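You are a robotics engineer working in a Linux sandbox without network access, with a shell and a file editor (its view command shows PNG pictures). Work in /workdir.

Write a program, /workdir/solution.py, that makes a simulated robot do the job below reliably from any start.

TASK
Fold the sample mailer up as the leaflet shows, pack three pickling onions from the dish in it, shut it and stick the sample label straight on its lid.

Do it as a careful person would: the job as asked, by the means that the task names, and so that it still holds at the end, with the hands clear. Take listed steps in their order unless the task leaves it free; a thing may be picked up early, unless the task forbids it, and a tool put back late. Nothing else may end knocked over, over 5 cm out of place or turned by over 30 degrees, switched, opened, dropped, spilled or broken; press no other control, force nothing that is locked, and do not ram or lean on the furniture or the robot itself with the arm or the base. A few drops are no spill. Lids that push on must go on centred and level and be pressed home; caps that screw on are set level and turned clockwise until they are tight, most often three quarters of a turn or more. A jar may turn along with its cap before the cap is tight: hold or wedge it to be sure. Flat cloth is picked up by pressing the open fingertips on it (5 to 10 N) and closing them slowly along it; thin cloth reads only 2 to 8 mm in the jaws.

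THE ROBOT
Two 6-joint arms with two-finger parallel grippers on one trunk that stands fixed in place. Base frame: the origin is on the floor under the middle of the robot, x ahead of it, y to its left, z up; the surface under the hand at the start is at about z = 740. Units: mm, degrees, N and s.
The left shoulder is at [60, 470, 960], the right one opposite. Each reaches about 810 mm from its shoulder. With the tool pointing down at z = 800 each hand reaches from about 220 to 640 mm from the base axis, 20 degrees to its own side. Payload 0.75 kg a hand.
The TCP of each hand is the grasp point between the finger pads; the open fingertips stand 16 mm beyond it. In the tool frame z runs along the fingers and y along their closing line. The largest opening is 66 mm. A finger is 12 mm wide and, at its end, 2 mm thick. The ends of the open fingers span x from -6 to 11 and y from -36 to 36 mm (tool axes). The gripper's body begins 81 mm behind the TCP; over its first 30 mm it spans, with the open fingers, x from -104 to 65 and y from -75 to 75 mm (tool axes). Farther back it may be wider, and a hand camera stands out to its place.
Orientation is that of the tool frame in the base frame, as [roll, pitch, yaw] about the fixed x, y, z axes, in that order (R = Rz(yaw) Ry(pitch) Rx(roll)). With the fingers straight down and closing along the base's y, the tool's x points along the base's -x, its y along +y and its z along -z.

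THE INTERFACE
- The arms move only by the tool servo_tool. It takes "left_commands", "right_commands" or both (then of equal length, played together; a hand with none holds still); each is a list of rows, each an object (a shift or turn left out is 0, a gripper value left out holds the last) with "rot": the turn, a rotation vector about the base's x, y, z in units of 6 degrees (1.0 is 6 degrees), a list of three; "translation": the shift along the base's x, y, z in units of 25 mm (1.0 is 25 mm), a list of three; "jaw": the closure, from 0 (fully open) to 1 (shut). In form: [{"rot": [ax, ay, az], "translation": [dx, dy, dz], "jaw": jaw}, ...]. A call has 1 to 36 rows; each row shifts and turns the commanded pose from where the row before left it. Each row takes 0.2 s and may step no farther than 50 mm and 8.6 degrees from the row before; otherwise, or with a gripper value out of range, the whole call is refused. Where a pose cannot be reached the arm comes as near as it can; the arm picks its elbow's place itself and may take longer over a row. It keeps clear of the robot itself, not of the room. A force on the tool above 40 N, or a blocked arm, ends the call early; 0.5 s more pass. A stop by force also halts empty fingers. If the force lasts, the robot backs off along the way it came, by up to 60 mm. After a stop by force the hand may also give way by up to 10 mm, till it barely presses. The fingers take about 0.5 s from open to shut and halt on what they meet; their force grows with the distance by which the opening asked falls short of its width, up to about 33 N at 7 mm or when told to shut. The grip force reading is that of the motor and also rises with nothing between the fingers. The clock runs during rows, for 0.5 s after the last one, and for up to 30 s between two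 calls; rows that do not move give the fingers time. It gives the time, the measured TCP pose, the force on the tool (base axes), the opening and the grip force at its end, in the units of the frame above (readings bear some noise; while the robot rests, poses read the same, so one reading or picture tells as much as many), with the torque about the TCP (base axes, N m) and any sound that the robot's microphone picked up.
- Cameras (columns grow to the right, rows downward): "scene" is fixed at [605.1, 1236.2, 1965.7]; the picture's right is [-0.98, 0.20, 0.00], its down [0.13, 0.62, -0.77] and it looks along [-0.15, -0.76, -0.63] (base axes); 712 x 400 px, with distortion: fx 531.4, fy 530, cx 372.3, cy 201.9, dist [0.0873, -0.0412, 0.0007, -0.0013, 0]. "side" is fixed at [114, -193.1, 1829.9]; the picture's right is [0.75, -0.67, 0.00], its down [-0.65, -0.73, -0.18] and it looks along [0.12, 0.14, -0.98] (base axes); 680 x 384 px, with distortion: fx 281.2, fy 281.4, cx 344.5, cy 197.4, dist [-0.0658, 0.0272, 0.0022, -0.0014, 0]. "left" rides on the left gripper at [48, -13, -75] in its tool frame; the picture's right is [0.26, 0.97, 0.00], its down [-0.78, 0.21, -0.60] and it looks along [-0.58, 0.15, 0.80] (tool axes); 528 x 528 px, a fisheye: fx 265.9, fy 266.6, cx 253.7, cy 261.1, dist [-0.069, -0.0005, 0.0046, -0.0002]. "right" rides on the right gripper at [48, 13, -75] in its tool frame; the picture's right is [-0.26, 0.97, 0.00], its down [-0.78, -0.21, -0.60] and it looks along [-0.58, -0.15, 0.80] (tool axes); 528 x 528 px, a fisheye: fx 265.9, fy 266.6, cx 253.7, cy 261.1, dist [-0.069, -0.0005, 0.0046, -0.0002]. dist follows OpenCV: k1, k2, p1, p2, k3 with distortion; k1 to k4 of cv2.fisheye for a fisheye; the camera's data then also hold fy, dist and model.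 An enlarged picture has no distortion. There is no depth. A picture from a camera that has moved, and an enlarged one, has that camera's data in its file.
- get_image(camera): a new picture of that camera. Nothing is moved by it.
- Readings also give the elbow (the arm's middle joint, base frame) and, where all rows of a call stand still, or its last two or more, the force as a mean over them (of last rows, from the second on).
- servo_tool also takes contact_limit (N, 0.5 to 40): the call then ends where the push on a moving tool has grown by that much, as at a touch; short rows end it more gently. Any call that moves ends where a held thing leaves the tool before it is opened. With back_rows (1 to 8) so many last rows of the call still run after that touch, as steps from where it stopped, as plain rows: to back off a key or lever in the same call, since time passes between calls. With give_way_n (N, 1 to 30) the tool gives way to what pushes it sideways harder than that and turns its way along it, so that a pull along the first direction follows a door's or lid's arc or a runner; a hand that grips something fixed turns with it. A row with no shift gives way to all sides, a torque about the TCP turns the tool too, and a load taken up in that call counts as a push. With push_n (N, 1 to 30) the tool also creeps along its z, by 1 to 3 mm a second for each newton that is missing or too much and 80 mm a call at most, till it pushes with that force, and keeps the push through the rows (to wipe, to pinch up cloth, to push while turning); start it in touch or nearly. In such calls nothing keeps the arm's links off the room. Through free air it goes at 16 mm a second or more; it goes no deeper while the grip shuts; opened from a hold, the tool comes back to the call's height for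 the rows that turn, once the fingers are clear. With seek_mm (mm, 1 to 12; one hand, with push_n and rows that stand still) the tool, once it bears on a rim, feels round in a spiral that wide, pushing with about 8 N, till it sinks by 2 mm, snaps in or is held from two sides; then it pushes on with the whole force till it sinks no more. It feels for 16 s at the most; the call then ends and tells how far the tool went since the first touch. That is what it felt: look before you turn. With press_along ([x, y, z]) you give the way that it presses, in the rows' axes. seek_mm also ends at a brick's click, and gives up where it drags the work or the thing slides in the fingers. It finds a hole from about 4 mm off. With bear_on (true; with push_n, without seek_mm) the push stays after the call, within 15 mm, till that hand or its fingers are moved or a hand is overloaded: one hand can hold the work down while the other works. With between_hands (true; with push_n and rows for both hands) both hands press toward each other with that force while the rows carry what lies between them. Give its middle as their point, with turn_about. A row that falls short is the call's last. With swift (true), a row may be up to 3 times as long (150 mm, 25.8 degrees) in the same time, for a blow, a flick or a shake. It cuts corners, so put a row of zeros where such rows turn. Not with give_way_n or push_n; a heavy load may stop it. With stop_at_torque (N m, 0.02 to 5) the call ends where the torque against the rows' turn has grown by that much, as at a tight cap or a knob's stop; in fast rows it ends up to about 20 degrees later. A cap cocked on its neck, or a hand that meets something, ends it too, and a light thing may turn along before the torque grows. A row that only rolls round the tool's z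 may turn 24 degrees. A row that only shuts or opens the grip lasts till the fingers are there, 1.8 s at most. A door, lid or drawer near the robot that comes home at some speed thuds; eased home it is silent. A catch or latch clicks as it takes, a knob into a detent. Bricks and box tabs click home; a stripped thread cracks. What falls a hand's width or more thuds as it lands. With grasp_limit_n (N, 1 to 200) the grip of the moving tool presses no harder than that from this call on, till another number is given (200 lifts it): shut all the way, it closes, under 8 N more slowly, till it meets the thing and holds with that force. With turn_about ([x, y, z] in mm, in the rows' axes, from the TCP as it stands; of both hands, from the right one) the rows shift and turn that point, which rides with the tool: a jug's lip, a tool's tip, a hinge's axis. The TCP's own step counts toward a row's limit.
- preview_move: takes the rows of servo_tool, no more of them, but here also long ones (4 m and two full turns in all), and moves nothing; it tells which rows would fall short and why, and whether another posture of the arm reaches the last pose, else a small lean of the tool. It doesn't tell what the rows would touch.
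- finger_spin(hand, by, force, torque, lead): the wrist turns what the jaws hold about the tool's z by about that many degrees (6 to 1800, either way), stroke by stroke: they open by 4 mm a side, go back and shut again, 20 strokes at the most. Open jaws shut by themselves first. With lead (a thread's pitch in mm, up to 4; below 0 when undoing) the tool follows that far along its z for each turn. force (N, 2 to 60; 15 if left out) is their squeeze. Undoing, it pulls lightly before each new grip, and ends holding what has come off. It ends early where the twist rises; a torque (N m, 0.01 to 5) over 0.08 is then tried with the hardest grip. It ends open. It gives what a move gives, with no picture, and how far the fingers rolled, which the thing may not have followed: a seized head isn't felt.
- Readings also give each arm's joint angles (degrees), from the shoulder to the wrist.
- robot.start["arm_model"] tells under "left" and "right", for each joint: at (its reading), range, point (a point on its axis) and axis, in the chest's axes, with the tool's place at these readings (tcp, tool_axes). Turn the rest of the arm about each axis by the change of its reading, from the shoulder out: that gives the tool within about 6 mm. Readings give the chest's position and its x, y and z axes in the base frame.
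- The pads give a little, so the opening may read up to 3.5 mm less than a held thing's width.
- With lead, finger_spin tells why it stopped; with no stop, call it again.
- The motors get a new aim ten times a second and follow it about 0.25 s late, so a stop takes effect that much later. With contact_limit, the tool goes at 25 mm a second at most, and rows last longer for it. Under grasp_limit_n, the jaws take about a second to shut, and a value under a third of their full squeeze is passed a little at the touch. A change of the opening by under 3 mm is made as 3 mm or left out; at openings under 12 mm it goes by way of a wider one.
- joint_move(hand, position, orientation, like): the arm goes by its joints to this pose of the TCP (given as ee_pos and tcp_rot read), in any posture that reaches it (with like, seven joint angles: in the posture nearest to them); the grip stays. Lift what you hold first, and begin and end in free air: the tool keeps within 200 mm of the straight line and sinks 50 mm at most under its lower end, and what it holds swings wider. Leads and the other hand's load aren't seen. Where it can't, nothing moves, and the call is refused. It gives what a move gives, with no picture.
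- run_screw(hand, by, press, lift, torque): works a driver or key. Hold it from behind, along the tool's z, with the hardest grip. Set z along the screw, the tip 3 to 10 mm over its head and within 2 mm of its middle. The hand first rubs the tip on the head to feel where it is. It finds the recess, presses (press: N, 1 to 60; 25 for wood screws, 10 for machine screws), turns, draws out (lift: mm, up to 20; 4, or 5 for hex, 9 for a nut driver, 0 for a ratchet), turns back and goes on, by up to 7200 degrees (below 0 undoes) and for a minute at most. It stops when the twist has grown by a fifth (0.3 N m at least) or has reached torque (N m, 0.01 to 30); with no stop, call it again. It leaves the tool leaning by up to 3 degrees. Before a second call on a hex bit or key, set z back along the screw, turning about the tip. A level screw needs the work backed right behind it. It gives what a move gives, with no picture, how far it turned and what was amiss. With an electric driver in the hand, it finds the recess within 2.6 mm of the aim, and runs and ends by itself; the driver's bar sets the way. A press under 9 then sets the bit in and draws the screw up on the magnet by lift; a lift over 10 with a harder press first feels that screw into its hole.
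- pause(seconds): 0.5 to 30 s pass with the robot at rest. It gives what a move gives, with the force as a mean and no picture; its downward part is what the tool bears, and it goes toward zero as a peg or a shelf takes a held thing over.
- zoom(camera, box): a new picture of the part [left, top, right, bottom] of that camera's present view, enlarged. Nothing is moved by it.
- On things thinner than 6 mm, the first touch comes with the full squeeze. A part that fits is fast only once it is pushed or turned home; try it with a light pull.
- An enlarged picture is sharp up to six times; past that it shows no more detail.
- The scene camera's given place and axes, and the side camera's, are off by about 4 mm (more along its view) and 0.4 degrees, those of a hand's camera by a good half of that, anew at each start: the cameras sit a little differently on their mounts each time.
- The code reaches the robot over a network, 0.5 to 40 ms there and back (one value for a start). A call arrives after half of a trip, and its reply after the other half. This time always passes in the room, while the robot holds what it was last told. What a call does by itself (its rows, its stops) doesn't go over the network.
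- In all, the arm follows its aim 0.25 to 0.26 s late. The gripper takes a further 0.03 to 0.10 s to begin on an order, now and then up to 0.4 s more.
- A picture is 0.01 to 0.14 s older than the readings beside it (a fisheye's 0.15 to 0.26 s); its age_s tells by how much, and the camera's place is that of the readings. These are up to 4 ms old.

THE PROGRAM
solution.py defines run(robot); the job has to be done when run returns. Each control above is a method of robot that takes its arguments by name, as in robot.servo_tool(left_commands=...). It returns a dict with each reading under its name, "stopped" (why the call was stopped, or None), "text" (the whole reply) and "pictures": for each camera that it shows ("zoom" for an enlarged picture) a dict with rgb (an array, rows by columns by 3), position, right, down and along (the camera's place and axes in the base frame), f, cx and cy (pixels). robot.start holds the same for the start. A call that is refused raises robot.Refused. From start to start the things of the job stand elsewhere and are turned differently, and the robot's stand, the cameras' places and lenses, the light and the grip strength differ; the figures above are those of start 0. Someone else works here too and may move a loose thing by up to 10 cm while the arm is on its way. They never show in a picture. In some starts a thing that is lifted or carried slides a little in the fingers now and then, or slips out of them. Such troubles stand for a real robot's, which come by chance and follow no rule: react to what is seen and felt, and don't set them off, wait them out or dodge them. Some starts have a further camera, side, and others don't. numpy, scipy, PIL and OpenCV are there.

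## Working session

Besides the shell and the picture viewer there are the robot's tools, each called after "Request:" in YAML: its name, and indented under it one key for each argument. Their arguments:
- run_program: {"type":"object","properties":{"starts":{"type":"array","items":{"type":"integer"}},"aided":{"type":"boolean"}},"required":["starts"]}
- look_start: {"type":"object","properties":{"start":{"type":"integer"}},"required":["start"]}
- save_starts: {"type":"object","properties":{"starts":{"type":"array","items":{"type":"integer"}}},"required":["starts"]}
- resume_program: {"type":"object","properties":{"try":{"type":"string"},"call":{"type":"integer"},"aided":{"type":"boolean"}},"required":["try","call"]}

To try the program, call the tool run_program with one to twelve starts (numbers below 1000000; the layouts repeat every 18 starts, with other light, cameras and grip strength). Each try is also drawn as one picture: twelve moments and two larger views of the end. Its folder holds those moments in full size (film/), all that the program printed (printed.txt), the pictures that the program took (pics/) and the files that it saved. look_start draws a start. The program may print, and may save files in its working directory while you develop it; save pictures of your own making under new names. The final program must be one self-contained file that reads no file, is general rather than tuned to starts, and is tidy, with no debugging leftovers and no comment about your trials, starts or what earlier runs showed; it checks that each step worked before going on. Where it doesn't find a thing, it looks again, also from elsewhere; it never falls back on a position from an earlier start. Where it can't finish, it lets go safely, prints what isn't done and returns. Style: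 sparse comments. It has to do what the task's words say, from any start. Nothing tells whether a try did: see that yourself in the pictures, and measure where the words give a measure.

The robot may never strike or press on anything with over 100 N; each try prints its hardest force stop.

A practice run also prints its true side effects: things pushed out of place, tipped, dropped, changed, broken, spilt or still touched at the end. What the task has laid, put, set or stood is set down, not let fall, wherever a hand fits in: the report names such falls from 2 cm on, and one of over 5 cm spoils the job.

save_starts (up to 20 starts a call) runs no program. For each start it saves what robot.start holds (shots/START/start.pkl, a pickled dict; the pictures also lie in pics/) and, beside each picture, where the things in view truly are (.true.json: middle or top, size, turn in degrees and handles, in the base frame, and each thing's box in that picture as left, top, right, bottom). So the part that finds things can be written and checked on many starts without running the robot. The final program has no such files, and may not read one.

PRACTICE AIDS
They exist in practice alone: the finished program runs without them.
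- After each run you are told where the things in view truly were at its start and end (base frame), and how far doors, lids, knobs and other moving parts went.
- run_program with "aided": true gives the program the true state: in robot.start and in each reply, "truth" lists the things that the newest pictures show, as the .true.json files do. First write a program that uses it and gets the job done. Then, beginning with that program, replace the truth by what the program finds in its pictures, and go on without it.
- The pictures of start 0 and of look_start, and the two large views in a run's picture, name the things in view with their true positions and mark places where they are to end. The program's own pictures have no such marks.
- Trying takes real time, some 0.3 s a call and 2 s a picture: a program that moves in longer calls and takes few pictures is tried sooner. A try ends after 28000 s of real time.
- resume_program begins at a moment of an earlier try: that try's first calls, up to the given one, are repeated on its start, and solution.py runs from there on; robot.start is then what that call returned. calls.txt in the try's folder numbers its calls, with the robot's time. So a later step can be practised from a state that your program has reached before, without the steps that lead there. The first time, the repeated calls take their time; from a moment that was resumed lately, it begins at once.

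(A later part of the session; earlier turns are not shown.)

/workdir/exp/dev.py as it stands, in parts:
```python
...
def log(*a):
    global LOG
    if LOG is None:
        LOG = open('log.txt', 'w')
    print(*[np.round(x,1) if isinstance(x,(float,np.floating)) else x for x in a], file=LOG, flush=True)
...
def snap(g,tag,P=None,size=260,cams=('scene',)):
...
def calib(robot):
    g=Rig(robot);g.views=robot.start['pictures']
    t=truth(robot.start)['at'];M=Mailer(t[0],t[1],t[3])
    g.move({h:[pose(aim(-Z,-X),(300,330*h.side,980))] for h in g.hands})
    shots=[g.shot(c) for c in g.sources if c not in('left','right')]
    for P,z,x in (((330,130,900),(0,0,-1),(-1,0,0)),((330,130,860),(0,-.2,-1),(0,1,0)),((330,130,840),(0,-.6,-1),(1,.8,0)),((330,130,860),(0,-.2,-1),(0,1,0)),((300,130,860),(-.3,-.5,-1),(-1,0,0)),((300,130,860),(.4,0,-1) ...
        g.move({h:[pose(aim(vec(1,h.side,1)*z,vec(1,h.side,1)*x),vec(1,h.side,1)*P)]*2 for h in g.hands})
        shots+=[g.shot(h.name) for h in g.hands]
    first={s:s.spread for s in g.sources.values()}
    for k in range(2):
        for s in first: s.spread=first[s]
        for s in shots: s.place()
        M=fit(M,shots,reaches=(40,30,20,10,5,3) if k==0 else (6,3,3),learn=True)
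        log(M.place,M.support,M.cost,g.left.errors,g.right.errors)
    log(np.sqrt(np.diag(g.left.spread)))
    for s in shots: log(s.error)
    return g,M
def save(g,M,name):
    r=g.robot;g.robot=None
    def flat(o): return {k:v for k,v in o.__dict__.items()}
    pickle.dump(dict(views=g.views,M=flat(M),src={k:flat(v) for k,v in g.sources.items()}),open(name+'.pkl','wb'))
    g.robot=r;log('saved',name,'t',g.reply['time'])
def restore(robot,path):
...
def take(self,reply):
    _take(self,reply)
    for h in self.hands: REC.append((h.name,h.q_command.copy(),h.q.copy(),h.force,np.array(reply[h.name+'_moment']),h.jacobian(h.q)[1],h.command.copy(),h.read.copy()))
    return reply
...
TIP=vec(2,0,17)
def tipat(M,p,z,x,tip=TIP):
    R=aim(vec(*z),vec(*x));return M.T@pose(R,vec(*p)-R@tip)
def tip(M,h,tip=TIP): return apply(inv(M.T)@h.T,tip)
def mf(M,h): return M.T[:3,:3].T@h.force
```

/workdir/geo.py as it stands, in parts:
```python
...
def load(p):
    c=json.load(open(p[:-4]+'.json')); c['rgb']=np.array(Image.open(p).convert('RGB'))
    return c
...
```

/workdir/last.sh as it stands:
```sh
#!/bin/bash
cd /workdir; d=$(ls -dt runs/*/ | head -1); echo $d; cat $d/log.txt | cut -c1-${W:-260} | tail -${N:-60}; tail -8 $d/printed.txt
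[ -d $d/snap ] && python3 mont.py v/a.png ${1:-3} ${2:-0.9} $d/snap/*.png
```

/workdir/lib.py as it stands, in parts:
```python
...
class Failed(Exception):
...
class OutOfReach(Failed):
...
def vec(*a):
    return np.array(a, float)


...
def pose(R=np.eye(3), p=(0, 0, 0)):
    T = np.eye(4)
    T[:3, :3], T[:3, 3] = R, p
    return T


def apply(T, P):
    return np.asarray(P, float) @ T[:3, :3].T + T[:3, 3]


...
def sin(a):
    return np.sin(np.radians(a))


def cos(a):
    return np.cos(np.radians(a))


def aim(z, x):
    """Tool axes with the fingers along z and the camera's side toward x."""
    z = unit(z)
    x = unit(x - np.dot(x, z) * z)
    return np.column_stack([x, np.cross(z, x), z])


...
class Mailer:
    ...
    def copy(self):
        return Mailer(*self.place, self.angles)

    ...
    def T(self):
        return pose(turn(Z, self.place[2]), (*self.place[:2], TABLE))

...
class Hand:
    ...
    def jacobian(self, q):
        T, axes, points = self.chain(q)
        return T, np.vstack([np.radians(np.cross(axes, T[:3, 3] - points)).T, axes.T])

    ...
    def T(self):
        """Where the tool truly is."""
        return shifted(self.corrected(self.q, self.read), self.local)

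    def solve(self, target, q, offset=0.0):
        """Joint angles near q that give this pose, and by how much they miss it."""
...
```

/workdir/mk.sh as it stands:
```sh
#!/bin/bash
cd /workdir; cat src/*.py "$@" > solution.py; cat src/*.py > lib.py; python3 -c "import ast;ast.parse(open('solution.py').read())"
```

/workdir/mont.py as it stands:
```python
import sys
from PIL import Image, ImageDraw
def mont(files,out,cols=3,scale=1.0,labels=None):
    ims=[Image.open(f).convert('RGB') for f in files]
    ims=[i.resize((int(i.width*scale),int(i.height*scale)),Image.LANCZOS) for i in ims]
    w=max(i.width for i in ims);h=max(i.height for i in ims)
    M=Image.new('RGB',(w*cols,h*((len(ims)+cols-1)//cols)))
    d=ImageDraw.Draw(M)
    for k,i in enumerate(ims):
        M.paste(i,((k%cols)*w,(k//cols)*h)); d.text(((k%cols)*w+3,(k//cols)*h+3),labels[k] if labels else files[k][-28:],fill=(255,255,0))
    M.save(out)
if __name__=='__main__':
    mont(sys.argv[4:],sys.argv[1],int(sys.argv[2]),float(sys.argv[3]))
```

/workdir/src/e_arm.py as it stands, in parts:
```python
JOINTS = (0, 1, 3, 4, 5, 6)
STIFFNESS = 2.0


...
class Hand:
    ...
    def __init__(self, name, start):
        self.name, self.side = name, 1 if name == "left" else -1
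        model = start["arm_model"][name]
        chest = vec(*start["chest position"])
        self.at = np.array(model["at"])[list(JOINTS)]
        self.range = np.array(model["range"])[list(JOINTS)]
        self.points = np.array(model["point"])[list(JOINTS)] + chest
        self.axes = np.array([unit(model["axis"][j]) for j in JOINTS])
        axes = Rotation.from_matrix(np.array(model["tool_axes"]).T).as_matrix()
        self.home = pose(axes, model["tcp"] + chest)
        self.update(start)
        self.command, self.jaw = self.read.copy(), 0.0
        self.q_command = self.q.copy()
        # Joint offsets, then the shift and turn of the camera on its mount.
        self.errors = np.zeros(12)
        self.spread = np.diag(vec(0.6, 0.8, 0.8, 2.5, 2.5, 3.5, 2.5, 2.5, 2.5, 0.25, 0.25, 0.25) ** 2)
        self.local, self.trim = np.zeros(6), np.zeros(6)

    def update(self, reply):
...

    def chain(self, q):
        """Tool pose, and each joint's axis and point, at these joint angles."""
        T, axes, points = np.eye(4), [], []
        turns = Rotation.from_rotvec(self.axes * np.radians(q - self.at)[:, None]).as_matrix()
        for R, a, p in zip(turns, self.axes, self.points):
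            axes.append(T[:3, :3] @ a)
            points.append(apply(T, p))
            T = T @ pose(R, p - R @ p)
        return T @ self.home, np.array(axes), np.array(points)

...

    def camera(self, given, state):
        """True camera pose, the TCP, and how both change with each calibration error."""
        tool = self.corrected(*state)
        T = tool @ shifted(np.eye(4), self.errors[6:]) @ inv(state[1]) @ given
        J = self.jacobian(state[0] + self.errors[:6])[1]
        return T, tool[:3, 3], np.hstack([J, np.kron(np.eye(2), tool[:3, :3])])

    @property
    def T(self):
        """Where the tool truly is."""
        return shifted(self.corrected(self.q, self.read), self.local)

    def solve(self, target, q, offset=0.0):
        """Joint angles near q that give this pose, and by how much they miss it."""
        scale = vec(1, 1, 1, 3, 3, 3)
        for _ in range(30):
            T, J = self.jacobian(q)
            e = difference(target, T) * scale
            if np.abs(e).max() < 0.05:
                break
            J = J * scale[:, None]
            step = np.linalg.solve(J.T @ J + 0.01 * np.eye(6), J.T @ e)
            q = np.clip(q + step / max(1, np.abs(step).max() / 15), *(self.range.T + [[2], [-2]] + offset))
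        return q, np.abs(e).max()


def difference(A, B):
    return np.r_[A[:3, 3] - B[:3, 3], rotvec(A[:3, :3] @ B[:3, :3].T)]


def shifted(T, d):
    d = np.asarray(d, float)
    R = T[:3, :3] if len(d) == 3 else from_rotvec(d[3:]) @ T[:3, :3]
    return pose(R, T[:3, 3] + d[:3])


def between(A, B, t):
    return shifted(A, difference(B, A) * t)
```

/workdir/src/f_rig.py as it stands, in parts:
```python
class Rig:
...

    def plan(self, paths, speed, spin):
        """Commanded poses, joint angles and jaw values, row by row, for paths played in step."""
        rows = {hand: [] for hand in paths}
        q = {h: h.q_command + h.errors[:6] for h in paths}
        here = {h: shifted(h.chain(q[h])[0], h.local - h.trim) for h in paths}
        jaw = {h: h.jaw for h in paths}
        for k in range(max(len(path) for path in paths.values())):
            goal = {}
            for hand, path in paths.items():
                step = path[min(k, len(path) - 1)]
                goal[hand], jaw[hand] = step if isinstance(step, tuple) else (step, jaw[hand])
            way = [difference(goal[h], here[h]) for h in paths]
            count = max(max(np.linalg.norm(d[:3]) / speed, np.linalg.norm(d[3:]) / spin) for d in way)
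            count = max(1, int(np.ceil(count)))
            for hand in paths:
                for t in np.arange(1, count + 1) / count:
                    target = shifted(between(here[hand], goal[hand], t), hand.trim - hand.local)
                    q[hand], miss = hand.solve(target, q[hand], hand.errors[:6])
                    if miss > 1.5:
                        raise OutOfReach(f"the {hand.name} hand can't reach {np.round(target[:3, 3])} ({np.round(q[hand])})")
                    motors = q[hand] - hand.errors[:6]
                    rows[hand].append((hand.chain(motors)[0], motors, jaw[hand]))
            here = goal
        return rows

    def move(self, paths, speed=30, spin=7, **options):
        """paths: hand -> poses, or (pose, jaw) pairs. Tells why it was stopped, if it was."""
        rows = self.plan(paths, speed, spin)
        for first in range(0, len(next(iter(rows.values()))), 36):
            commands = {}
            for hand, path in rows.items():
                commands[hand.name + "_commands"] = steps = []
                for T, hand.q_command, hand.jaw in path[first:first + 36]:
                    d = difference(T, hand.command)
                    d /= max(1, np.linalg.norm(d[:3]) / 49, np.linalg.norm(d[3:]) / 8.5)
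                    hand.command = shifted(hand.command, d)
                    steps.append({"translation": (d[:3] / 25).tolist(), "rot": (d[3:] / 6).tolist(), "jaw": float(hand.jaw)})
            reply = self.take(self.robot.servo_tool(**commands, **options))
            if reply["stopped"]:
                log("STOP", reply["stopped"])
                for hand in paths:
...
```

```bash
cd /workdir; python3 - <<'E'
import pickle,numpy as np,glob
np.set_printoptions(precision=2,suppress=True,linewidth=200)
d=pickle.load(open(sorted(glob.glob('runs/*/rec.pkl'))[-1],'rb'))
for j in range(6):
    print('J',j,np.array([x[1] for x in d if x[0]==j]))
    for h in (0,1):
        r=[x[2][h] for x in d if x[0]==j]
        qc=np.array([x[0] for x in r]);q=np.array([x[1]+np.linalg.solve(x[4],x[5]) for x in r])
        tau=np.array([np.r_[x[4][:3].T@x[2]*180/np.pi/1000+x[4][3:].T@x[3]] for x in r])
        print('  e',(q-qc)[:,j]);
        if h and j in(1,4): print((q-qc)[:8])
print(np.std([x[2][0][5] for x in d],0),np.mean([x[2][0][5] for x in d],0))
E
```

```text
J 0 [ 0.   1.   2.   3.   4.   3.5  3.   2.5  2.   1.   0.  -1.  -2.  -1.5 -1.  -0.5  0.   1.   0. ]
  e [ 0.09 -0.09 -0.31 -0.32 -0.25  0.05  0.04  0.11  0.24 -0.04  0.23 -0.15 -0.16 -0.38 -0.37 -0.23 -0.11  0.03  0.54]
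  e [ 0.05 -0.45 -0.52 -0.34 -0.3  -0.15 -0.13 -0.37 -0.08 -0.21 -0.31 -0.46 -0.23 -0.76 -0.53 -0.72 -0.53 -0.49 -0.14]
J 1 [ 0.   1.   2.   3.   4.   3.5  3.   2.5  2.   1.   0.  -1.  -2.  -1.5 -1.  -0.5  0.   1.   0. ]
  e [-0.79 -1.45 -1.34 -1.28 -1.1  -0.6  -0.1   0.2   0.38  0.45  0.28  0.2   0.22 -0.33 -0.86 -1.33 -1.22 -1.33 -0.24]
  e [-0.85 -1.16 -1.47 -1.48 -1.49 -0.98 -0.49 -0.27 -0.48 -0.51 -0.28 -0.33 -0.4  -0.95 -1.42 -1.42 -1.51 -1.59 -0.5 ]
[[-0.14 -0.85  0.59  0.63  0.49 -0.38]
 [-0.16 -1.16  0.54  0.6   0.42 -0.09]
 [-0.18 -1.47  0.58  0.62  0.29 -0.18]
 [-0.22 -1.48  0.58  0.7   0.41 -0.24]
 [-0.23 -1.49  0.6   0.66  0.55 -0.3 ]
 [-0.25 -0.98  0.62  0.81  0.56 -0.53]
 [-0.17 -0.49  0.6   0.28  0.62  0.46]
 [-0.24 -0.27  0.59  0.51  0.61  0.13]]
J 2 [ 0.   1.   2.   3.   4.   3.5  3.   2.5  2.   1.   0.  -1.  -2.  -1.5 -1.  -0.5  0.   1.   0. ]
  e [ 0.56 -0.19  0.11  0.04  0.15  0.76  0.96  0.86  0.76  0.74  0.8   0.85  0.89  0.26  0.16  0.23  0.21  0.24  0.63]
  e [ 0.53  0.41  0.17 -0.17  0.13  0.64  0.91  0.76  0.74  0.94  1.    0.91  1.08  0.54  0.23  0.11  0.12  0.13  1.03]
J 3 [ 0.  2.  4.  6.  8.  7.  6.  5.  4.  2.  0. -2. -4. -3. -2. -1.  0.  2.  0.]
  e [ 0.46  0.44  0.19 -0.12 -0.35  0.33 -0.    0.53  0.03  0.28  0.31  0.34  0.52  0.18 -0.25  0.16 -0.37 -0.18  0.3 ]
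  e [ 0.17  0.3   0.03  0.31 -0.2   0.51  0.68  0.35  0.68  0.68  0.51  0.82  0.54  0.4   0.48  0.19  0.18  0.44  0.73]
J 4 [ 0.  2.  4.  6.  8.  7.  6.  5.  4.  2.  0. -2. -4. -3. -2. -1.  0.  2.  0.]
  e [ 0.13 -0.08 -0.17 -0.08  0.01  0.43  0.58  0.12  0.32  0.3   0.22  0.21  0.3  -0.64 -0.78 -0.06 -0.3  -0.47  0.25]
  e [ 0.37  0.12  0.17  0.59  0.56  0.94  1.03  0.87  0.94  0.77  0.67  0.59  0.6  -0.12 -0.04  0.29  0.56  0.53  0.58]
[[-0.01 -0.92  0.62  0.58  0.37  0.07]
 [-0.11 -0.96  0.69  0.77  0.12 -0.2 ]
 [-0.16 -0.99  0.71  0.68  0.17 -0.03]
 [-0.15 -0.94  0.63  0.44  0.59 -0.1 ]
 [-0.15 -0.95  0.63  0.28  0.56  0.02]
 [-0.25 -0.94  0.59  0.32  0.94 -0.03]
 [-0.21 -0.92  0.59  0.24  1.03  0.14]
 [-0.24 -0.96  0.64  0.34  0.87 -0.09]]
J 5 [ 0.  2.  4.  6.  8.  7.  6.  5.  4.  2.  0. -2. -4. -3. -2. -1.  0.  2.  0.]
  e [-0.28  0.23  0.05 -0.28  0.45  0.63  0.16  0.29 -0.04  0.54  0.57 -0.31  0.24 -0.32 -0.01  0.09  0.31 -0.37 -0.29]
  e [ 0.18 -0.46 -0.83  0.55  0.33  0.45  0.39 -0.03  0.53  0.01  0.01  0.67 -0.26  0.1  -0.7  -0.48 -0.61 -0.45  0.28]
[0.26 0.19 0.24 0.04 0.06 0.06] [-0.23 -0.08 -0.03  0.    0.   -0.  ]
```

```bash
cd /workdir
python3 - <<'E'
import re
s=open('src/e_arm.py').read()
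s=s.replace('''STIFFNESS = 2.0
''','')
s=s.replace('''        self.q_command = self.q.copy()
''','''        # A joint rests short of its command: by its sag, and by its play in the way it last went.
        self.goal, self.lean, self.sent = self.q.copy(), np.zeros(6), self.q.copy()
        self.sag, self.play = vec(0, 0.6, -0.4, 0, 0, 0), vec(0.2, 0.6, 0.38, 0.25, 0.28, 0.15)
        self.lag_spread = np.array([np.diag([0.4, 0.3 * p]) ** 2 for p in self.play])
''')
s=s.replace('''        self.local, self.trim = np.zeros(6), np.zeros(6)
''','''        self.local = np.zeros(6)
''')
s=s.replace('''    def chain(self, q):
''','''    def learn_lag(self, drift):
        for j, lean in enumerate(self.lean):
            P, h = self.lag_spread[j], vec(1, lean)
            P[0, 0] += drift ** 2
            surprise = self.sent[j] - self.q[j] - self.sag[j] - self.play[j] * lean
            gain = P @ h / (h @ P @ h + 0.15 ** 2 + (self.play[j] * (1 - abs(lean)) * 3) ** 2)
            self.sag[j] += gain[0] * np.clip(surprise, -1.5, 1.5)
            self.play[j] += gain[1] * np.clip(surprise, -1.5, 1.5)
            P -= np.outer(gain, h @ P)

    def chain(self, q):
''')
s=s.replace('''    def solve(self''','''    @property
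    def aimed(self):
        """Where the tool is meant to be."""
        return shifted(self.chain(self.goal + self.errors[:6])[0], self.local)

    def solve(self''')
s=s.replace("[[2], [-2]]","[[3], [-3]]")
open('src/e_arm.py','w').write(s)
s=open('src/f_rig.py').read()
i=s.index('    def plan(')
s=s[:i]+'''    def plan(self, paths, speed, spin):
        """Joint angles and jaw values, row by row, for paths played in step."""
        rows = {hand: [] for hand in paths}
        q = {h: h.goal + h.errors[:6] for h in paths}
        here = {h: h.aimed for h in paths}
        jaw = {h: h.jaw for h in paths}
        for k in range(max(len(path) for path in paths.values())):
            goal = {}
            for hand, path in paths.items():
                step = path[min(k, len(path) - 1)]
                goal[hand], jaw[hand] = step if isinstance(step, tuple) else (step, jaw[hand])
            way = [difference(goal[h], here[h]) for h in paths]
            count = max(max(np.linalg.norm(d[:3]) / speed, np.linalg.norm(d[3:]) / spin) for d in way)
            count = max(1, int(np.ceil(count)))
            for hand in paths:
                for t in np.arange(1, count + 1) / count:
                    target = shifted(between(here[hand], goal[hand], t), -hand.local)
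                    q[hand], miss = hand.solve(target, q[hand], hand.errors[:6])
                    if miss > 1.5:
                        raise OutOfReach(f"the {hand.name} hand can't reach {np.round(target[:3, 3])} ({np.round(q[hand])})")
                    rows[hand].append((q[hand] - hand.errors[:6], jaw[hand]))
            here = goal
        return rows

    def play(self, rows, **options):
        for first in range(0, len(next(iter(rows.values()))), 36):
            commands = {}
            for hand, path in rows.items():
                commands[hand.name + "_commands"] = steps = []
                for q, hand.jaw in path[first:first + 36]:
                    hand.lean = np.clip(hand.lean + (q - hand.goal) / 0.15, -1, 1)
                    hand.goal, hand.sent = q, q + hand.sag + hand.play * hand.lean
                    d = difference(hand.chain(hand.sent)[0], hand.command)
                    d /= max(1, np.linalg.norm(d[:3]) / 49, np.linalg.norm(d[3:]) / 8.5)
                    hand.command = shifted(hand.command, d)
                    steps.append({"translation": (d[:3] / 25).tolist(), "rot": (d[3:] / 6).tolist(),
                                  "jaw": float(hand.jaw)})
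            reply = self.take(self.robot.servo_tool(**commands, **options))
            if reply["stopped"]:
                log("STOP", reply["stopped"])
                for hand in rows:
                    hand.command, hand.goal = hand.read.copy(), hand.q.copy()
                return reply["stopped"]
        return None

    def move(self, paths, speed=30, spin=7, **options):
        """paths: hand -> poses, or (pose, jaw) pairs. Tells why it was stopped, if it was."""
        return self.play(self.plan(paths, speed, spin), **options)

    def fly(self, paths, speed=30, spin=7, within=None):
        """A move through free air; with a tolerance, the hands are then trimmed to it."""
        rows = self.plan(paths, speed, spin)
        stopped = self.play({hand: path + path[-1:] for hand, path in rows.items()})
        for attempt in range(5):
            if stopped:
                raise Failed(f"a hand met something on its way: {stopped}")
            for hand in rows:
                hand.learn_lag(0.2 if attempt == 0 else 0.12)
            rows = {h: [(h.goal, h.jaw)] * 2 for h in rows
                    if within and attempt < 4 and np.linalg.norm(difference(h.aimed, h.T)[:3]) > within}
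            if not rows:
                return
            for hand in rows:
                off = hand.goal - hand.q
                hand.lean = np.where(np.abs(off) > 0.12, np.sign(off), hand.lean)
            stopped = self.play(rows)
'''
open('src/f_rig.py','w').write(s)
s=open('exp/dev.py').read()
s=s.replace("g.move({h:[pose(aim(-Z,-X),(300","g.fly({h:[pose(aim(-Z,-X),(300").replace("g.move({h:[pose(aim(vec(1,h.side,1)*z,vec(1,h.side,1)*x),vec(1,h.side,1)*P)]*2 for h in g.hands})","g.fly({h:[pose(aim(vec(1,h.side,1)*z,vec(1,h.side,1)*x),vec(1,h.side,1)*P)] for h in g.hands});log([difference(h.T,h.aimed)[:3] for h in g.hands])")
i=s.index('REC=[]');j=s.index('TIP=')
s=s[:i]+s[j:]
s=s.replace("    for s in shots: log(s.error)\n","    log([(h.sag*10,h.play*10) for h in g.hands])\n")
open('exp/dev.py','w').write(s)
E
cat > exp/e5.py <<'E'

def run(robot):
    g,M=calib(robot)
    save(g,M,'s0')
    L,R=g.hands
    LOW=vec(2,-33.5,16)
    hold=lambda w:tipat(M,(-20,0,w),(0.0,0,-1),(0,-1,0))
    tool=lambda u,w,t=25:tipat(M,(u,0,w),(-sin(t),0,-cos(t)),(0,-1,0),LOW)
    def rep(t): log(t,tip(M,L),mf(M,L),tip(M,R,LOW),mf(M,R))
    g.fly({L:[(hold(15),1)],R:[(tool(243,15),0)]});rep('fly')
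    g.fly({L:[(hold(15),1)],R:[(tool(243,15),0)]},within=1.5);rep('trim')
    g.move({L:[hold(-4)],R:[tool(243,-2)]},speed=5)
    at=apply(M.T,(200,0,20))
    rep('down');snap(g,'down',at,160,('scene','right'))
    for u in (236,229,222,215):
        g.move({R:[tool(u,-1)]},speed=4);rep(u)
    snap(g,'pushed',at,160,('scene','right'))
    for w in (4,8,12,16,25):
        g.move({R:[tool(215,w)]},speed=4);rep(w)
        if w in (12,25): snap(g,f'up{w}',at,160,('scene','right'))
E
./mk.sh exp/dev.py exp/e5.py
```

```text
(no output)
```

Request:
run_program:
  starts: [7]
  aided: true

```text
start 7: the program ran to its end; ended at 40 s after 45 calls; force stops 0; side effects: ship box is still touched; ship box right inner is still touched; picture: runs/012_start7/film.png
truly, at the start (base frame, mm): sample mailer middle [338.0, -23.0, 741.0], turned -60.0 degrees; pickling onion middle [272.0, 278.0, 764.0], turned -90.0 degrees; sample mailer inside top [341.0, -21.0, 743.0], turned -60.0 degrees; pickling onion middle [348.0, 272.0, 765.0], turned -90.0 degrees; pickling onion middle [424.0, 277.0, 763.0], turned -90.0 degrees; sample label middle [338.0, -425.0, 815.0], turned -69.0 degrees; sample mailer front wall middle [261.0, -67.0, 741.0], turned to 0.0 degrees (shut 90.0, open 0.0); sample mailer right outer wall middle [403.0, -136.0, 741.0], turned to -0.0 degrees (shut 90.0, open 0.0); sample mailer right front ear middle [322.0, -170.0, 741.0], turned to -0.0 degrees (shut 90.0, open 0.0); dish middle [348.0, 277.0, 749.0], turned -90.0 degrees; sample mailer right wall top middle [421.0, -167.0, 741.0], turned to 0.0 degrees (shut 90.0, open 0.0); sample mailer left back ear middle [353.0, 125.0, 741.0], turned to 0.0 degrees (shut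 90.0, open 0.0); sample mailer left lid wing middle [435.0, 162.0, 741.0], turned to 0.0 degrees (shut 90.0, open 0.0); sample mailer back wall middle [415.0, 22.0, 741.0], turned to -0.0 degrees (shut 90.0, open 0.0); sample mailer right back ear middle [473.0, -83.0, 741.0], turned to 0.0 degrees (shut 90.0, open 0.0); sample mailer right inner wall middle [439.0, -198.0, 741.0], turned to 0.0 degrees (shut 90.0, open 0.0)
truly, at the end (base frame, mm): sample mailer middle [338.0, -26.0, 741.0], turned -61.0 degrees; pickling onion middle [272.0, 278.0, 764.0], turned -90.0 degrees; sample mailer inside top [341.0, -24.0, 743.0], turned -61.0 degrees; pickling onion middle [348.0, 272.0, 765.0], turned -90.0 degrees; pickling onion middle [424.0, 277.0, 763.0], turned -90.0 degrees; sample label middle [338.0, -425.0, 815.0], turned -69.0 degrees; sample mailer right inner wall middle [437.0, -201.0, 753.0], turned to 3.7 degrees (shut 90.0, open 0.0); sample mailer right wall top middle [420.0, -171.0, 746.0], turned to 4.0 degrees (shut 90.0, open 0.0); sample mailer right outer wall middle [402.0, -140.0, 744.0], turned to 3.6 degrees (shut 90.0, open 0.0); sample mailer back wall middle [416.0, 18.0, 741.0], turned to 0.0 degrees (shut 90.0, open 0.0); sample mailer front wall middle [261.0, -69.0, 742.0], turned to 0.1 degrees (shut 90.0, open 0.0); sample mailer left outer wall middle [274.0, 88.0, 742.0], turned to 0.1 degrees (shut 90.0, open 0.0); sample mailer right back ear middle [473.0, -87.0, 742.0], turned to 0.1 degrees (shut 90.0, open 0.0); sample mailer left back ear middle [355.0, 122.0, 742.0], turned to 0.0 degrees (shut 90.0, open 0.0); sample mailer right front ear middle [320.0, -173.0, 742.0], turned to 0.0 degrees (shut 90.0, open 0.0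); sample mailer left front ear middle [203.0, 36.0, 742.0], turned to 0.0 degrees (shut 90.0, open 0.0)
truly, parts that move: sample mailer front wall turns from 90 (shut) to 0 (open) degrees: 0 at the start, 0 to 0.1 on the way, 0.1 at the end; sample mailer right outer wall turns from 90 (shut) to 0 (open) degrees: -0 at the start, -0 to 3.6 on the way, 3.6 at the end; sample mailer right front ear turns from 90 (shut) to 0 (open) degrees: -0 at the start, -0 to -0 on the way, 0 at the end; sample mailer right wall top turns from 90 (shut) to 0 (open) degrees: 0 at the start, -0.1 to 4 on the way, 4 at the end; sample mailer left back ear turns from 90 (shut) to 0 (open) degrees: 0 at the start, 0 to 0 on the way, 0 at the end; sample mailer left lid wing turns from 90 (shut) to 0 (open) degrees: 0 at the start, 0 to 0 on the way, 0 at the end; sample mailer back wall turns from 90 (shut) to 0 (open) degrees: -0 at the start, -0 to -0 on the way, 0 at the end; sample mailer right back ear turns from 90 (shut) to 0 (open) degrees: 0 at the start, 0 to 0.1 on the way, 0.1 at the end
```

```bash
cd /workdir; ./last.sh 4 0.6
```

```text
runs/012_start7/
[array([-1.2,  3. , -6. ]), array([-2.2,  0.2, -7.6])]
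[array([-0.6,  0.1, -1.3]), array([-0.8, -0.3,  0.2])]
[array([-4.7,  2.2, -2.3]), array([-3.3, -2.7,  1. ])]
[array([ 1.2, -5. ,  2.2]), array([-1.6, -1.1, -2.4])]
[array([-2. ,  2.3, -4.1]), array([-2.5, -4. , -8.8])]
[array([-0.5, -2.7,  5.2]), array([-0.5,  4.3,  5.3])]
[341.2 -23.8 -60.1] 2540.6 10.5 [-0.3 -0.2  0.5  1.1 -2.3  1.7 -2.   1.2  0.9 -0.1 -0.1 -0. ] [-0.4 -0.3 -0.1  2.3 -0.7 -4.   0.4  0.5  1.1 -0.2 -0.1 -0. ]
[341.8 -23.6 -60.1] 2551.1 1.6 [-0.3 -0.2  0.5  1.1 -2.3  1.6 -2.2  1.2  1.6 -0.1 -0.2 -0. ] [-0.5 -0.3 -0.1  2.3 -0.7 -4.2  0.3  0.4  1.7 -0.2 -0.1 -0. ]
[0.2 0.3 0.4 0.1 0.2 0.4 0.6 0.6 1.3 0.1 0.1 0.2]
[(array([ -5.2,   0.2,  -1.9,   7.8,  -9.9, -10.6]), array([1.4, 5.3, 5.2, 2.6, 2.3, 1.4])), (array([-2. ,  6.5, -6.7,  3.4, -7.5, -6.6]), array([1.5, 3.4, 4.3, 2.1, 2.1, 1.4]))]
saved s0 t 20.0
fly [-20.5   1.6  13.5] [-12.8  -0.2   2.8] [245.6   0.2  13.3] [ -2.1 -10.2   2.3]
trim [-19.5   1.   13.8] [-10.8   0.5   2.8] [242.5  -1.3  13.6] [ 0.6  2.3 -1.6]
down [-16.3   1.    3.6] [-13.9   0.9  12.8] [245.2   1.9   3.4] [ 0.7 -1.8  9.7]
   down {'at': (339.0, -25.0, 741.0, -60.0, 0), 'innerR': 0.0, 'topR': 0.0, 'back': 0.0, 'outerR': 0.0, 'front': 0.1, 'outerL': 0.0, 'backearL': 0.0, 'backearR': 0.0, 'frontearL': 0.0, 'frontearR': 0.0}
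236 [-16.1   1.    3.5] [-13.1  -0.3  13.2] [245.4   1.9   3.2] [4.1 5.7 5.2]
229 [-16.    1.    3.5] [-12.3  -0.3  12.1] [245.1   1.9   3.3] [5.2 2.3 5.3]
222 [-15.8   1.    3.5] [-12.    0.8  13.1] [245.3   1.9   3.4] [8.  4.1 4.5]
215 [-16.    0.9   3.5] [-12.5   0.9  14.2] [233.4   3.    3. ] [5.9 4.8 2.8]
   pushed {'at': (339.0, -25.0, 741.0, -60.0, 0), 'innerR': -0.1, 'topR': -0.1, 'outerR': 0.1, 'back': 0.0, 'front': 0.1, 'outerL': 0.1, 'backearR': 0.1, 'frontearR': 0.0, 'backearL': 0.0, 'frontearL': 0.0}
4 [-16.1   0.8   3.6] [-12.6  -0.4  14.2] [233.3   2.6   3.3] [ 6.  14.  -3.7]
8 [-15.8   0.3   3.6] [-9.6  1.1 13.5] [233.4   0.2   4.3] [ 5.2 10.9 -5.7]
12 [-15.8   0.3   3.6] [-9.9 -0.4 12.6] [233.2  -0.2   8.1] [ 5.6 10.8 -6.4]
   up12 {'at': (338.0, -25.0, 741.0, -60.0, 0), 'innerR': 0.4, 'topR': 0.6, 'outerR': 1.6, 'back': 0.0, 'front': 0.1, 'outerL': 0.1, 'backearR': 0.1, 'frontearR': 0.0, 'backearL': 0.0, 'frontearL': 0.0}
16 [-15.5   0.1   3.5] [-9.6 -0.8 13.3] [233.1  -0.9  11.2] [ 4.4  6.2 -6.4]
25 [-15.5  -0.    3.5] [-8.9 -0.4 14.1] [232.2  -2.3  20.2] [ 4.6  1.5 -6. ]
   up25 {'at': (338.0, -26.0, 741.0, -61.0, 0), 'innerR': 3.7, 'topR': 4.0, 'outerR': 3.6, 'back': 0.0, 'front': 0.1, 'outerL': 0.1, 'backearR': 0.1, 'backearL': 0.0, 'frontearR': 0.0, 'frontearL': 0.0}
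```

View /workdir/v/a.png

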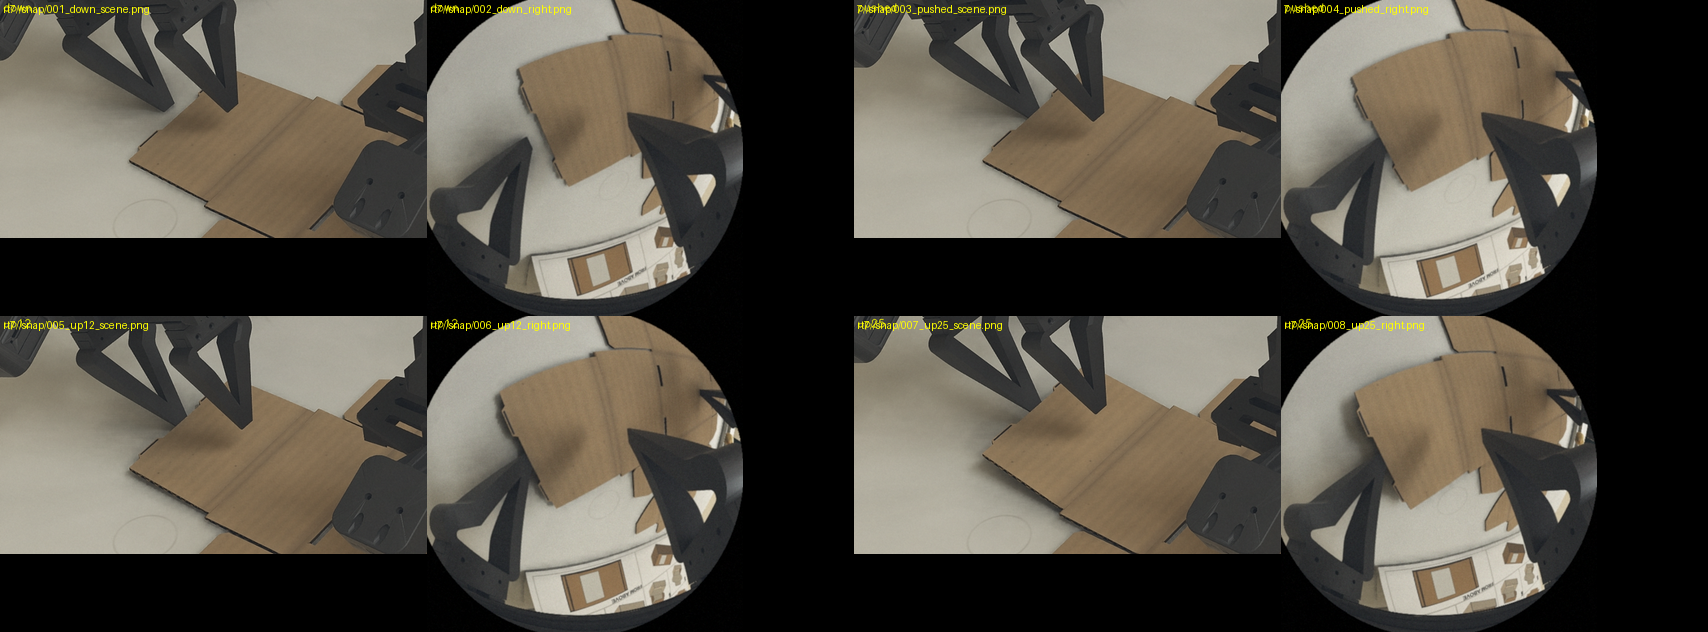

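```bash
cd /workdir; grep -n . runs/012_start7/calls.txt | sed -n 18,28p
cat > exp/e7.py <<'E'

def run(robot):
    g,M=restore(robot,'/workdir/runs/012_start7/s0.pkl')
    L,R=g.hands
    LOW=vec(2,-33.5,16)
    hold=lambda w:tipat(M,(-70,0,w),(0.35,0,-1),(1,0,0))
    tool=lambda u,w,t=25:tipat(M,(u,0,w),(-sin(t),0,-cos(t)),(0,-1,0),LOW)
    def rep(t): log(t,tip(M,L),mf(M,L),tip(M,R,LOW),mf(M,R))
    g.fly({L:[(hold(15),1)],R:[(tool(240,15),0)]},within=1.5);rep('trim')
    g.move({L:[hold(-4)],R:[tool(240,0)]},speed=5)
    at=apply(M.T,(130,0,50))
    rep('down')
    g.move({R:[tool(212,1),tool(212,22),tool(190,30,40)]},speed=4);rep('up');snap(g,'up',at,260)
    arc=lambda a,r=55:tool(98.3+r*cos(a),1.5+r*sin(a),max(-10,min(45,80-a)))
    for a in (30,60,90,120):
        g.move({R:[arc(b) for b in range(20,a+1,10)]},speed=6);rep(a);snap(g,f'to{a}',at,260)
        g.move({R:[arc(b) for b in range(a,9,-10)]},speed=6);rep(a);snap(g,f'from{a}',at,260)
E
./mk.sh exp/dev.py exp/e7.py
```

```text
18:18 17.3 s get_image
19:19 20.0 s servo_tool
20:20 20.1 s get_image
21:21 20.1 s get_image
22:22 24.3 s servo_tool
23:23 25.3 s servo_tool
24:24 26.2 s servo_tool
25:25 27.1 s servo_tool
26:26 28.1 s servo_tool
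27:27 29.0 s servo_tool
28:28 30.3 s servo_tool
```

Request:
resume_program:
  try: "012_start7"
  call: 21
  aided: true

```text
start 7: the program crashed; ended at 21 s after 1 calls; force stops 0; side effects: none; picture: runs/013_start7/film.png
truly, at the start (base frame, mm): sample mailer middle [338.0, -23.0, 741.0], turned -60.0 degrees; pickling onion middle [272.0, 278.0, 764.0], turned -90.0 degrees; sample mailer inside top [341.0, -21.0, 743.0], turned -60.0 degrees; pickling onion middle [348.0, 272.0, 765.0], turned -90.0 degrees; pickling onion middle [424.0, 277.0, 763.0], turned -90.0 degrees; sample label middle [338.0, -425.0, 815.0], turned -69.0 degrees; sample mailer front wall middle [261.0, -67.0, 741.0], turned to 0.0 degrees (shut 90.0, open 0.0); sample mailer right outer wall middle [403.0, -136.0, 741.0], turned to -0.0 degrees (shut 90.0, open 0.0); sample mailer right front ear middle [322.0, -170.0, 741.0], turned to -0.0 degrees (shut 90.0, open 0.0); dish middle [348.0, 277.0, 749.0], turned -90.0 degrees; sample mailer right wall top middle [421.0, -167.0, 741.0], turned to 0.0 degrees (shut 90.0, open 0.0); sample mailer left back ear middle [353.0, 125.0, 741.0], turned to 0.0 degrees (shut 90.0, open 0.0); sample mailer left lid wing middle [435.0, 162.0, 741.0], turned to 0.0 degrees (shut 90.0, open 0.0); sample mailer back wall middle [415.0, 22.0, 741.0], turned to -0.0 degrees (shut 90.0, open 0.0); sample mailer right back ear middle [473.0, -83.0, 741.0], turned to 0.0 degrees (shut 90.0, open 0.0); sample mailer right inner wall middle [439.0, -198.0, 741.0], turned to 0.0 degrees (shut 90.0, open 0.0)
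truly, at the end (base frame, mm): sample mailer middle [338.0, -23.0, 741.0], turned -60.0 degrees; pickling onion middle [272.0, 278.0, 764.0], turned -90.0 degrees; sample mailer inside top [341.0, -21.0, 743.0], turned -60.0 degrees; pickling onion middle [348.0, 272.0, 765.0], turned -90.0 degrees; pickling onion middle [424.0, 277.0, 763.0], turned -90.0 degrees; sample label middle [338.0, -425.0, 815.0], turned -69.0 degrees; sample mailer left wall top middle [254.0, 122.0, 741.0], turned to 0.0 degrees (shut 90.0, open 0.0); sample mailer left outer wall middle [272.0, 91.0, 741.0], turned to -0.0 degrees (shut 90.0, open 0.0); sample mailer left back ear middle [353.0, 125.0, 741.0], turned to 0.0 degrees (shut 90.0, open 0.0); sample mailer right front ear middle [322.0, -170.0, 741.0], turned to -0.0 degrees (shut 90.0, open 0.0); sample mailer left inner wall middle [236.0, 152.0, 741.0], turned to 0.0 degrees (shut 90.0, open 0.0); sample mailer front wall middle [261.0, -67.0, 741.0], turned to 0.0 degrees (shut 90.0, open 0.0); sample mailer right outer wall middle [403.0, -136.0, 741.0], turned to -0.0 degrees (shut 90.0, open 0.0); sample mailer left front ear middle [202.0, 37.0, 741.0], turned to -0.0 degrees (shut 90.0, open 0.0); sample mailer right wall top middle [421.0, -167.0, 741.0], turned to 0.0 degrees (shut 90.0, open 0.0); sample mailer left lid wing middle [435.0, 162.0, 741.0], turned to 0.0 degrees (shut 90.0, open 0.0)
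truly, parts that move: sample mailer front wall turns from 90 (shut) to 0 (open) degrees: 0 at the start, 0 to 0 on the way, 0 at the end; sample mailer right outer wall turns from 90 (shut) to 0 (open) degrees: -0 at the start, -0 to -0 on the way, -0 at the end; sample mailer right front ear turns from 90 (shut) to 0 (open) degrees: -0 at the start, -0 to -0 on the way, -0 at the end; sample mailer right wall top turns from 90 (shut) to 0 (open) degrees: 0 at the start, 0 to 0 on the way, 0 at the end; sample mailer left back ear turns from 90 (shut) to 0 (open) degrees: 0 at the start, 0 to 0 on the way, 0 at the end; sample mailer left lid wing turns from 90 (shut) to 0 (open) degrees: 0 at the start, 0 to 0 on the way, 0 at the end; sample mailer back wall turns from 90 (shut) to 0 (open) degrees: -0 at the start, -0 to -0 on the way, -0 at the end; sample mailer right back ear turns from 90 (shut) to 0 (open) degrees: 0 at the start, 0 to 0 on the way, 0 at the end
Traceback (most recent call last):
  File "solution.py", line 732, in run
    g.fly({L:[(hold(15),1)],R:[(tool(240,15),0)]},within=1.5);rep('trim')
    ~~~~~^^^^^^^^^^^^^^^^^^^^^^^^^^^^^^^^^^^^^^^^^^^^^^^^^^^^
  File "solution.py", line 636, in fly
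    rows = self.plan(paths, speed, spin)
  File "solution.py", line 604, in plan
    raise OutOfReach(f"the {hand.name} hand can't reach {np.round(target[:3, 3])} ({np.round(q[hand])})")
<run_path>.OutOfReach: the left hand can't reach [303.  50. 778.] ([ 60.  33. 103.  -2.  27. 174.])
```

```bash
cd /workdir; W=200 ./last.sh 3 0.7
```

```text
runs/013_start7/
  File "solution.py", line 732, in run
    g.fly({L:[(hold(15),1)],R:[(tool(240,15),0)]},within=1.5);rep('trim')
    ~~~~~^^^^^^^^^^^^^^^^^^^^^^^^^^^^^^^^^^^^^^^^^^^^^^^^^^^^
  File "solution.py", line 636, in fly
    rows = self.plan(paths, speed, spin)
  File "solution.py", line 604, in plan
    raise OutOfReach(f"the {hand.name} hand can't reach {np.round(target[:3, 3])} ({np.round(q[hand])})")
<run_path>.OutOfReach: the left hand can't reach [303.  50. 778.] ([ 60.  33. 103.  -2.  27. 174.])cat: runs/013_start7//log.txt: No such file or directory
```

View /workdir/v/a.png

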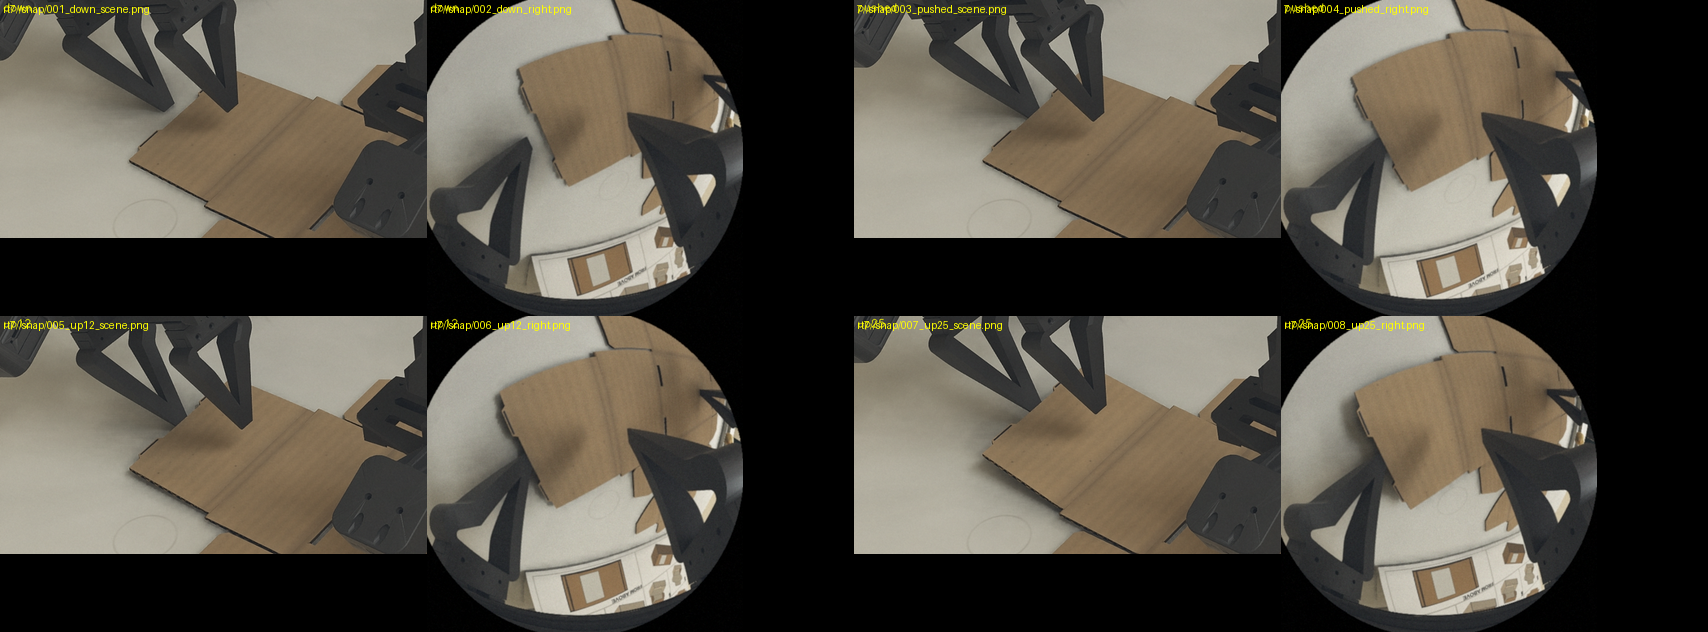

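```bash
cd /workdir; cat > exp/e8.py <<'E'

def run(robot):
    g,M=restore(robot,'/workdir/runs/012_start7/s0.pkl')
    R=g.right;out=[]
    rng=np.random.default_rng(0)
    for z,x in (((0,0,-1),(-1,0,0)),((.3,.4,-1),(-1,0,0)),((-.3,0,-1),(0,-1,0))):
        Rm=aim(vec(*z),vec(*x));P=vec(480,-290,740)-Rm@TIP
        g.fly({R:[(pose(Rm,P+(0,0,80)),1),pose(Rm,P+(0,0,15))]})
        for k in range(16):
            d=rng.uniform(-1,1,3)*(14,14,0)*(k>1)-(0,0,rng.uniform(2,14))
            g.move({R:[pose(Rm,P+d)]*2},speed=6)
            out.append((R.sent-R.q,R.force,np.array(g.reply['right_moment']),R.jacobian(R.q)[1],apply(R.T,TIP),R.sag.copy()))
        g.move({R:[pose(Rm,P+(0,0,80))]})
    pickle.dump(out,open('rec.pkl','wb'))
E
./mk.sh exp/dev.py exp/e8.py
```

```text
(no output)
```

Request:
resume_program:
  try: "012_start7"
  call: 21

```text
start 7: the program ran to its end; ended at 97 s after 55 calls; force stops 12, the hardest at 51 N; side effects: none; picture: runs/014_start7/film.png
truly, at the start (base frame, mm): sample mailer middle [338.0, -23.0, 741.0], turned -60.0 degrees; pickling onion middle [272.0, 278.0, 764.0], turned -90.0 degrees; sample mailer inside top [341.0, -21.0, 743.0], turned -60.0 degrees; pickling onion middle [348.0, 272.0, 765.0], turned -90.0 degrees; pickling onion middle [424.0, 277.0, 763.0], turned -90.0 degrees; sample label middle [338.0, -425.0, 815.0], turned -69.0 degrees; sample mailer front wall middle [261.0, -67.0, 741.0], turned to 0.0 degrees (shut 90.0, open 0.0); sample mailer right outer wall middle [403.0, -136.0, 741.0], turned to -0.0 degrees (shut 90.0, open 0.0); sample mailer right front ear middle [322.0, -170.0, 741.0], turned to -0.0 degrees (shut 90.0, open 0.0); dish middle [348.0, 277.0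, 749.0], turned -90.0 degrees; sample mailer right wall top middle [421.0, -167.0, 741.0], turned to 0.0 degrees (shut 90.0, open 0.0); sample mailer left back ear middle [353.0, 125.0, 741.0], turned to 0.0 degrees (shut 90.0, open 0.0); sample mailer left lid wing middle [435.0, 162.0, 741.0], turned to 0.0 degrees (shut 90.0, open 0.0); sample mailer back wall middle [415.0, 22.0, 741.0], turned to -0.0 degrees (shut 90.0, open 0.0); sample mailer right back ear middle [473.0, -83.0, 741.0], turned to 0.0 degrees (shut 90.0, open 0.0); sample mailer right inner wall middle [439.0, -198.0, 741.0], turned to 0.0 degrees (shut 90.0, open 0.0)
truly, at the end (base frame, mm): sample mailer middle [338.0, -23.0, 741.0], turned -60.0 degrees; pickling onion middle [272.0, 278.0, 764.0], turned -90.0 degrees; sample mailer inside top [341.0, -21.0, 743.0], turned -60.0 degrees; pickling onion middle [348.0, 272.0, 765.0], turned -90.0 degrees; pickling onion middle [424.0, 277.0, 763.0], turned -90.0 degrees; sample label middle [338.0, -425.0, 815.0], turned -69.0 degrees; sample mailer left outer wall middle [272.0, 91.0, 741.0], turned to -0.0 degrees (shut 90.0, open 0.0); sample mailer left wall top middle [254.0, 122.0, 741.0], turned to 0.0 degrees (shut 90.0, open 0.0); sample mailer right inner wall middle [439.0, -198.0, 741.0], turned to 0.0 degrees (shut 90.0, open 0.0); sample mailer left back ear middle [353.0, 125.0, 741.0], turned to 0.0 degrees (shut 90.0, open 0.0); sample mailer left inner wall middle [236.0, 152.0, 741.0], turned to 0.0 degrees (shut 90.0, open 0.0); sample mailer right wall top middle [421.0, -167.0, 741.0], turned to 0.0 degrees (shut 90.0, open 0.0); label feeder middle [373.0, -412.0, 777.0], turned -69.0 degrees; sample mailer left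 front ear middle [202.0, 37.0, 741.0], turned to -0.0 degrees (shut 90.0, open 0.0); sample mailer left lid wing middle [435.0, 162.0, 741.0], turned to 0.0 degrees (shut 90.0, open 0.0); sample mailer right outer wall middle [403.0, -136.0, 741.0], turned to -0.0 degrees (shut 90.0, open 0.0)
truly, parts that move: sample mailer front wall turns from 90 (shut) to 0 (open) degrees: 0 at the start, 0 to 0 on the way, 0 at the end; sample mailer right outer wall turns from 90 (shut) to 0 (open) degrees: -0 at the start, -0 to -0 on the way, -0 at the end; sample mailer right front ear turns from 90 (shut) to 0 (open) degrees: -0 at the start, -0 to -0 on the way, -0 at the end; sample mailer right wall top turns from 90 (shut) to 0 (open) degrees: 0 at the start, 0 to 0 on the way, 0 at the end; sample mailer left back ear turns from 90 (shut) to 0 (open) degrees: 0 at the start, 0 to 0 on the way, 0 at the end; sample mailer left lid wing turns from 90 (shut) to 0 (open) degrees: 0 at the start, 0 to 0 on the way, 0 at the end; sample mailer back wall turns from 90 (shut) to 0 (open) degrees: -0 at the start, -0 to -0 on the way, -0 at the end; sample mailer right back ear turns from 90 (shut) to 0 (open) degrees: 0 at the start, 0 to 0 on the way, 0 at the end
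```

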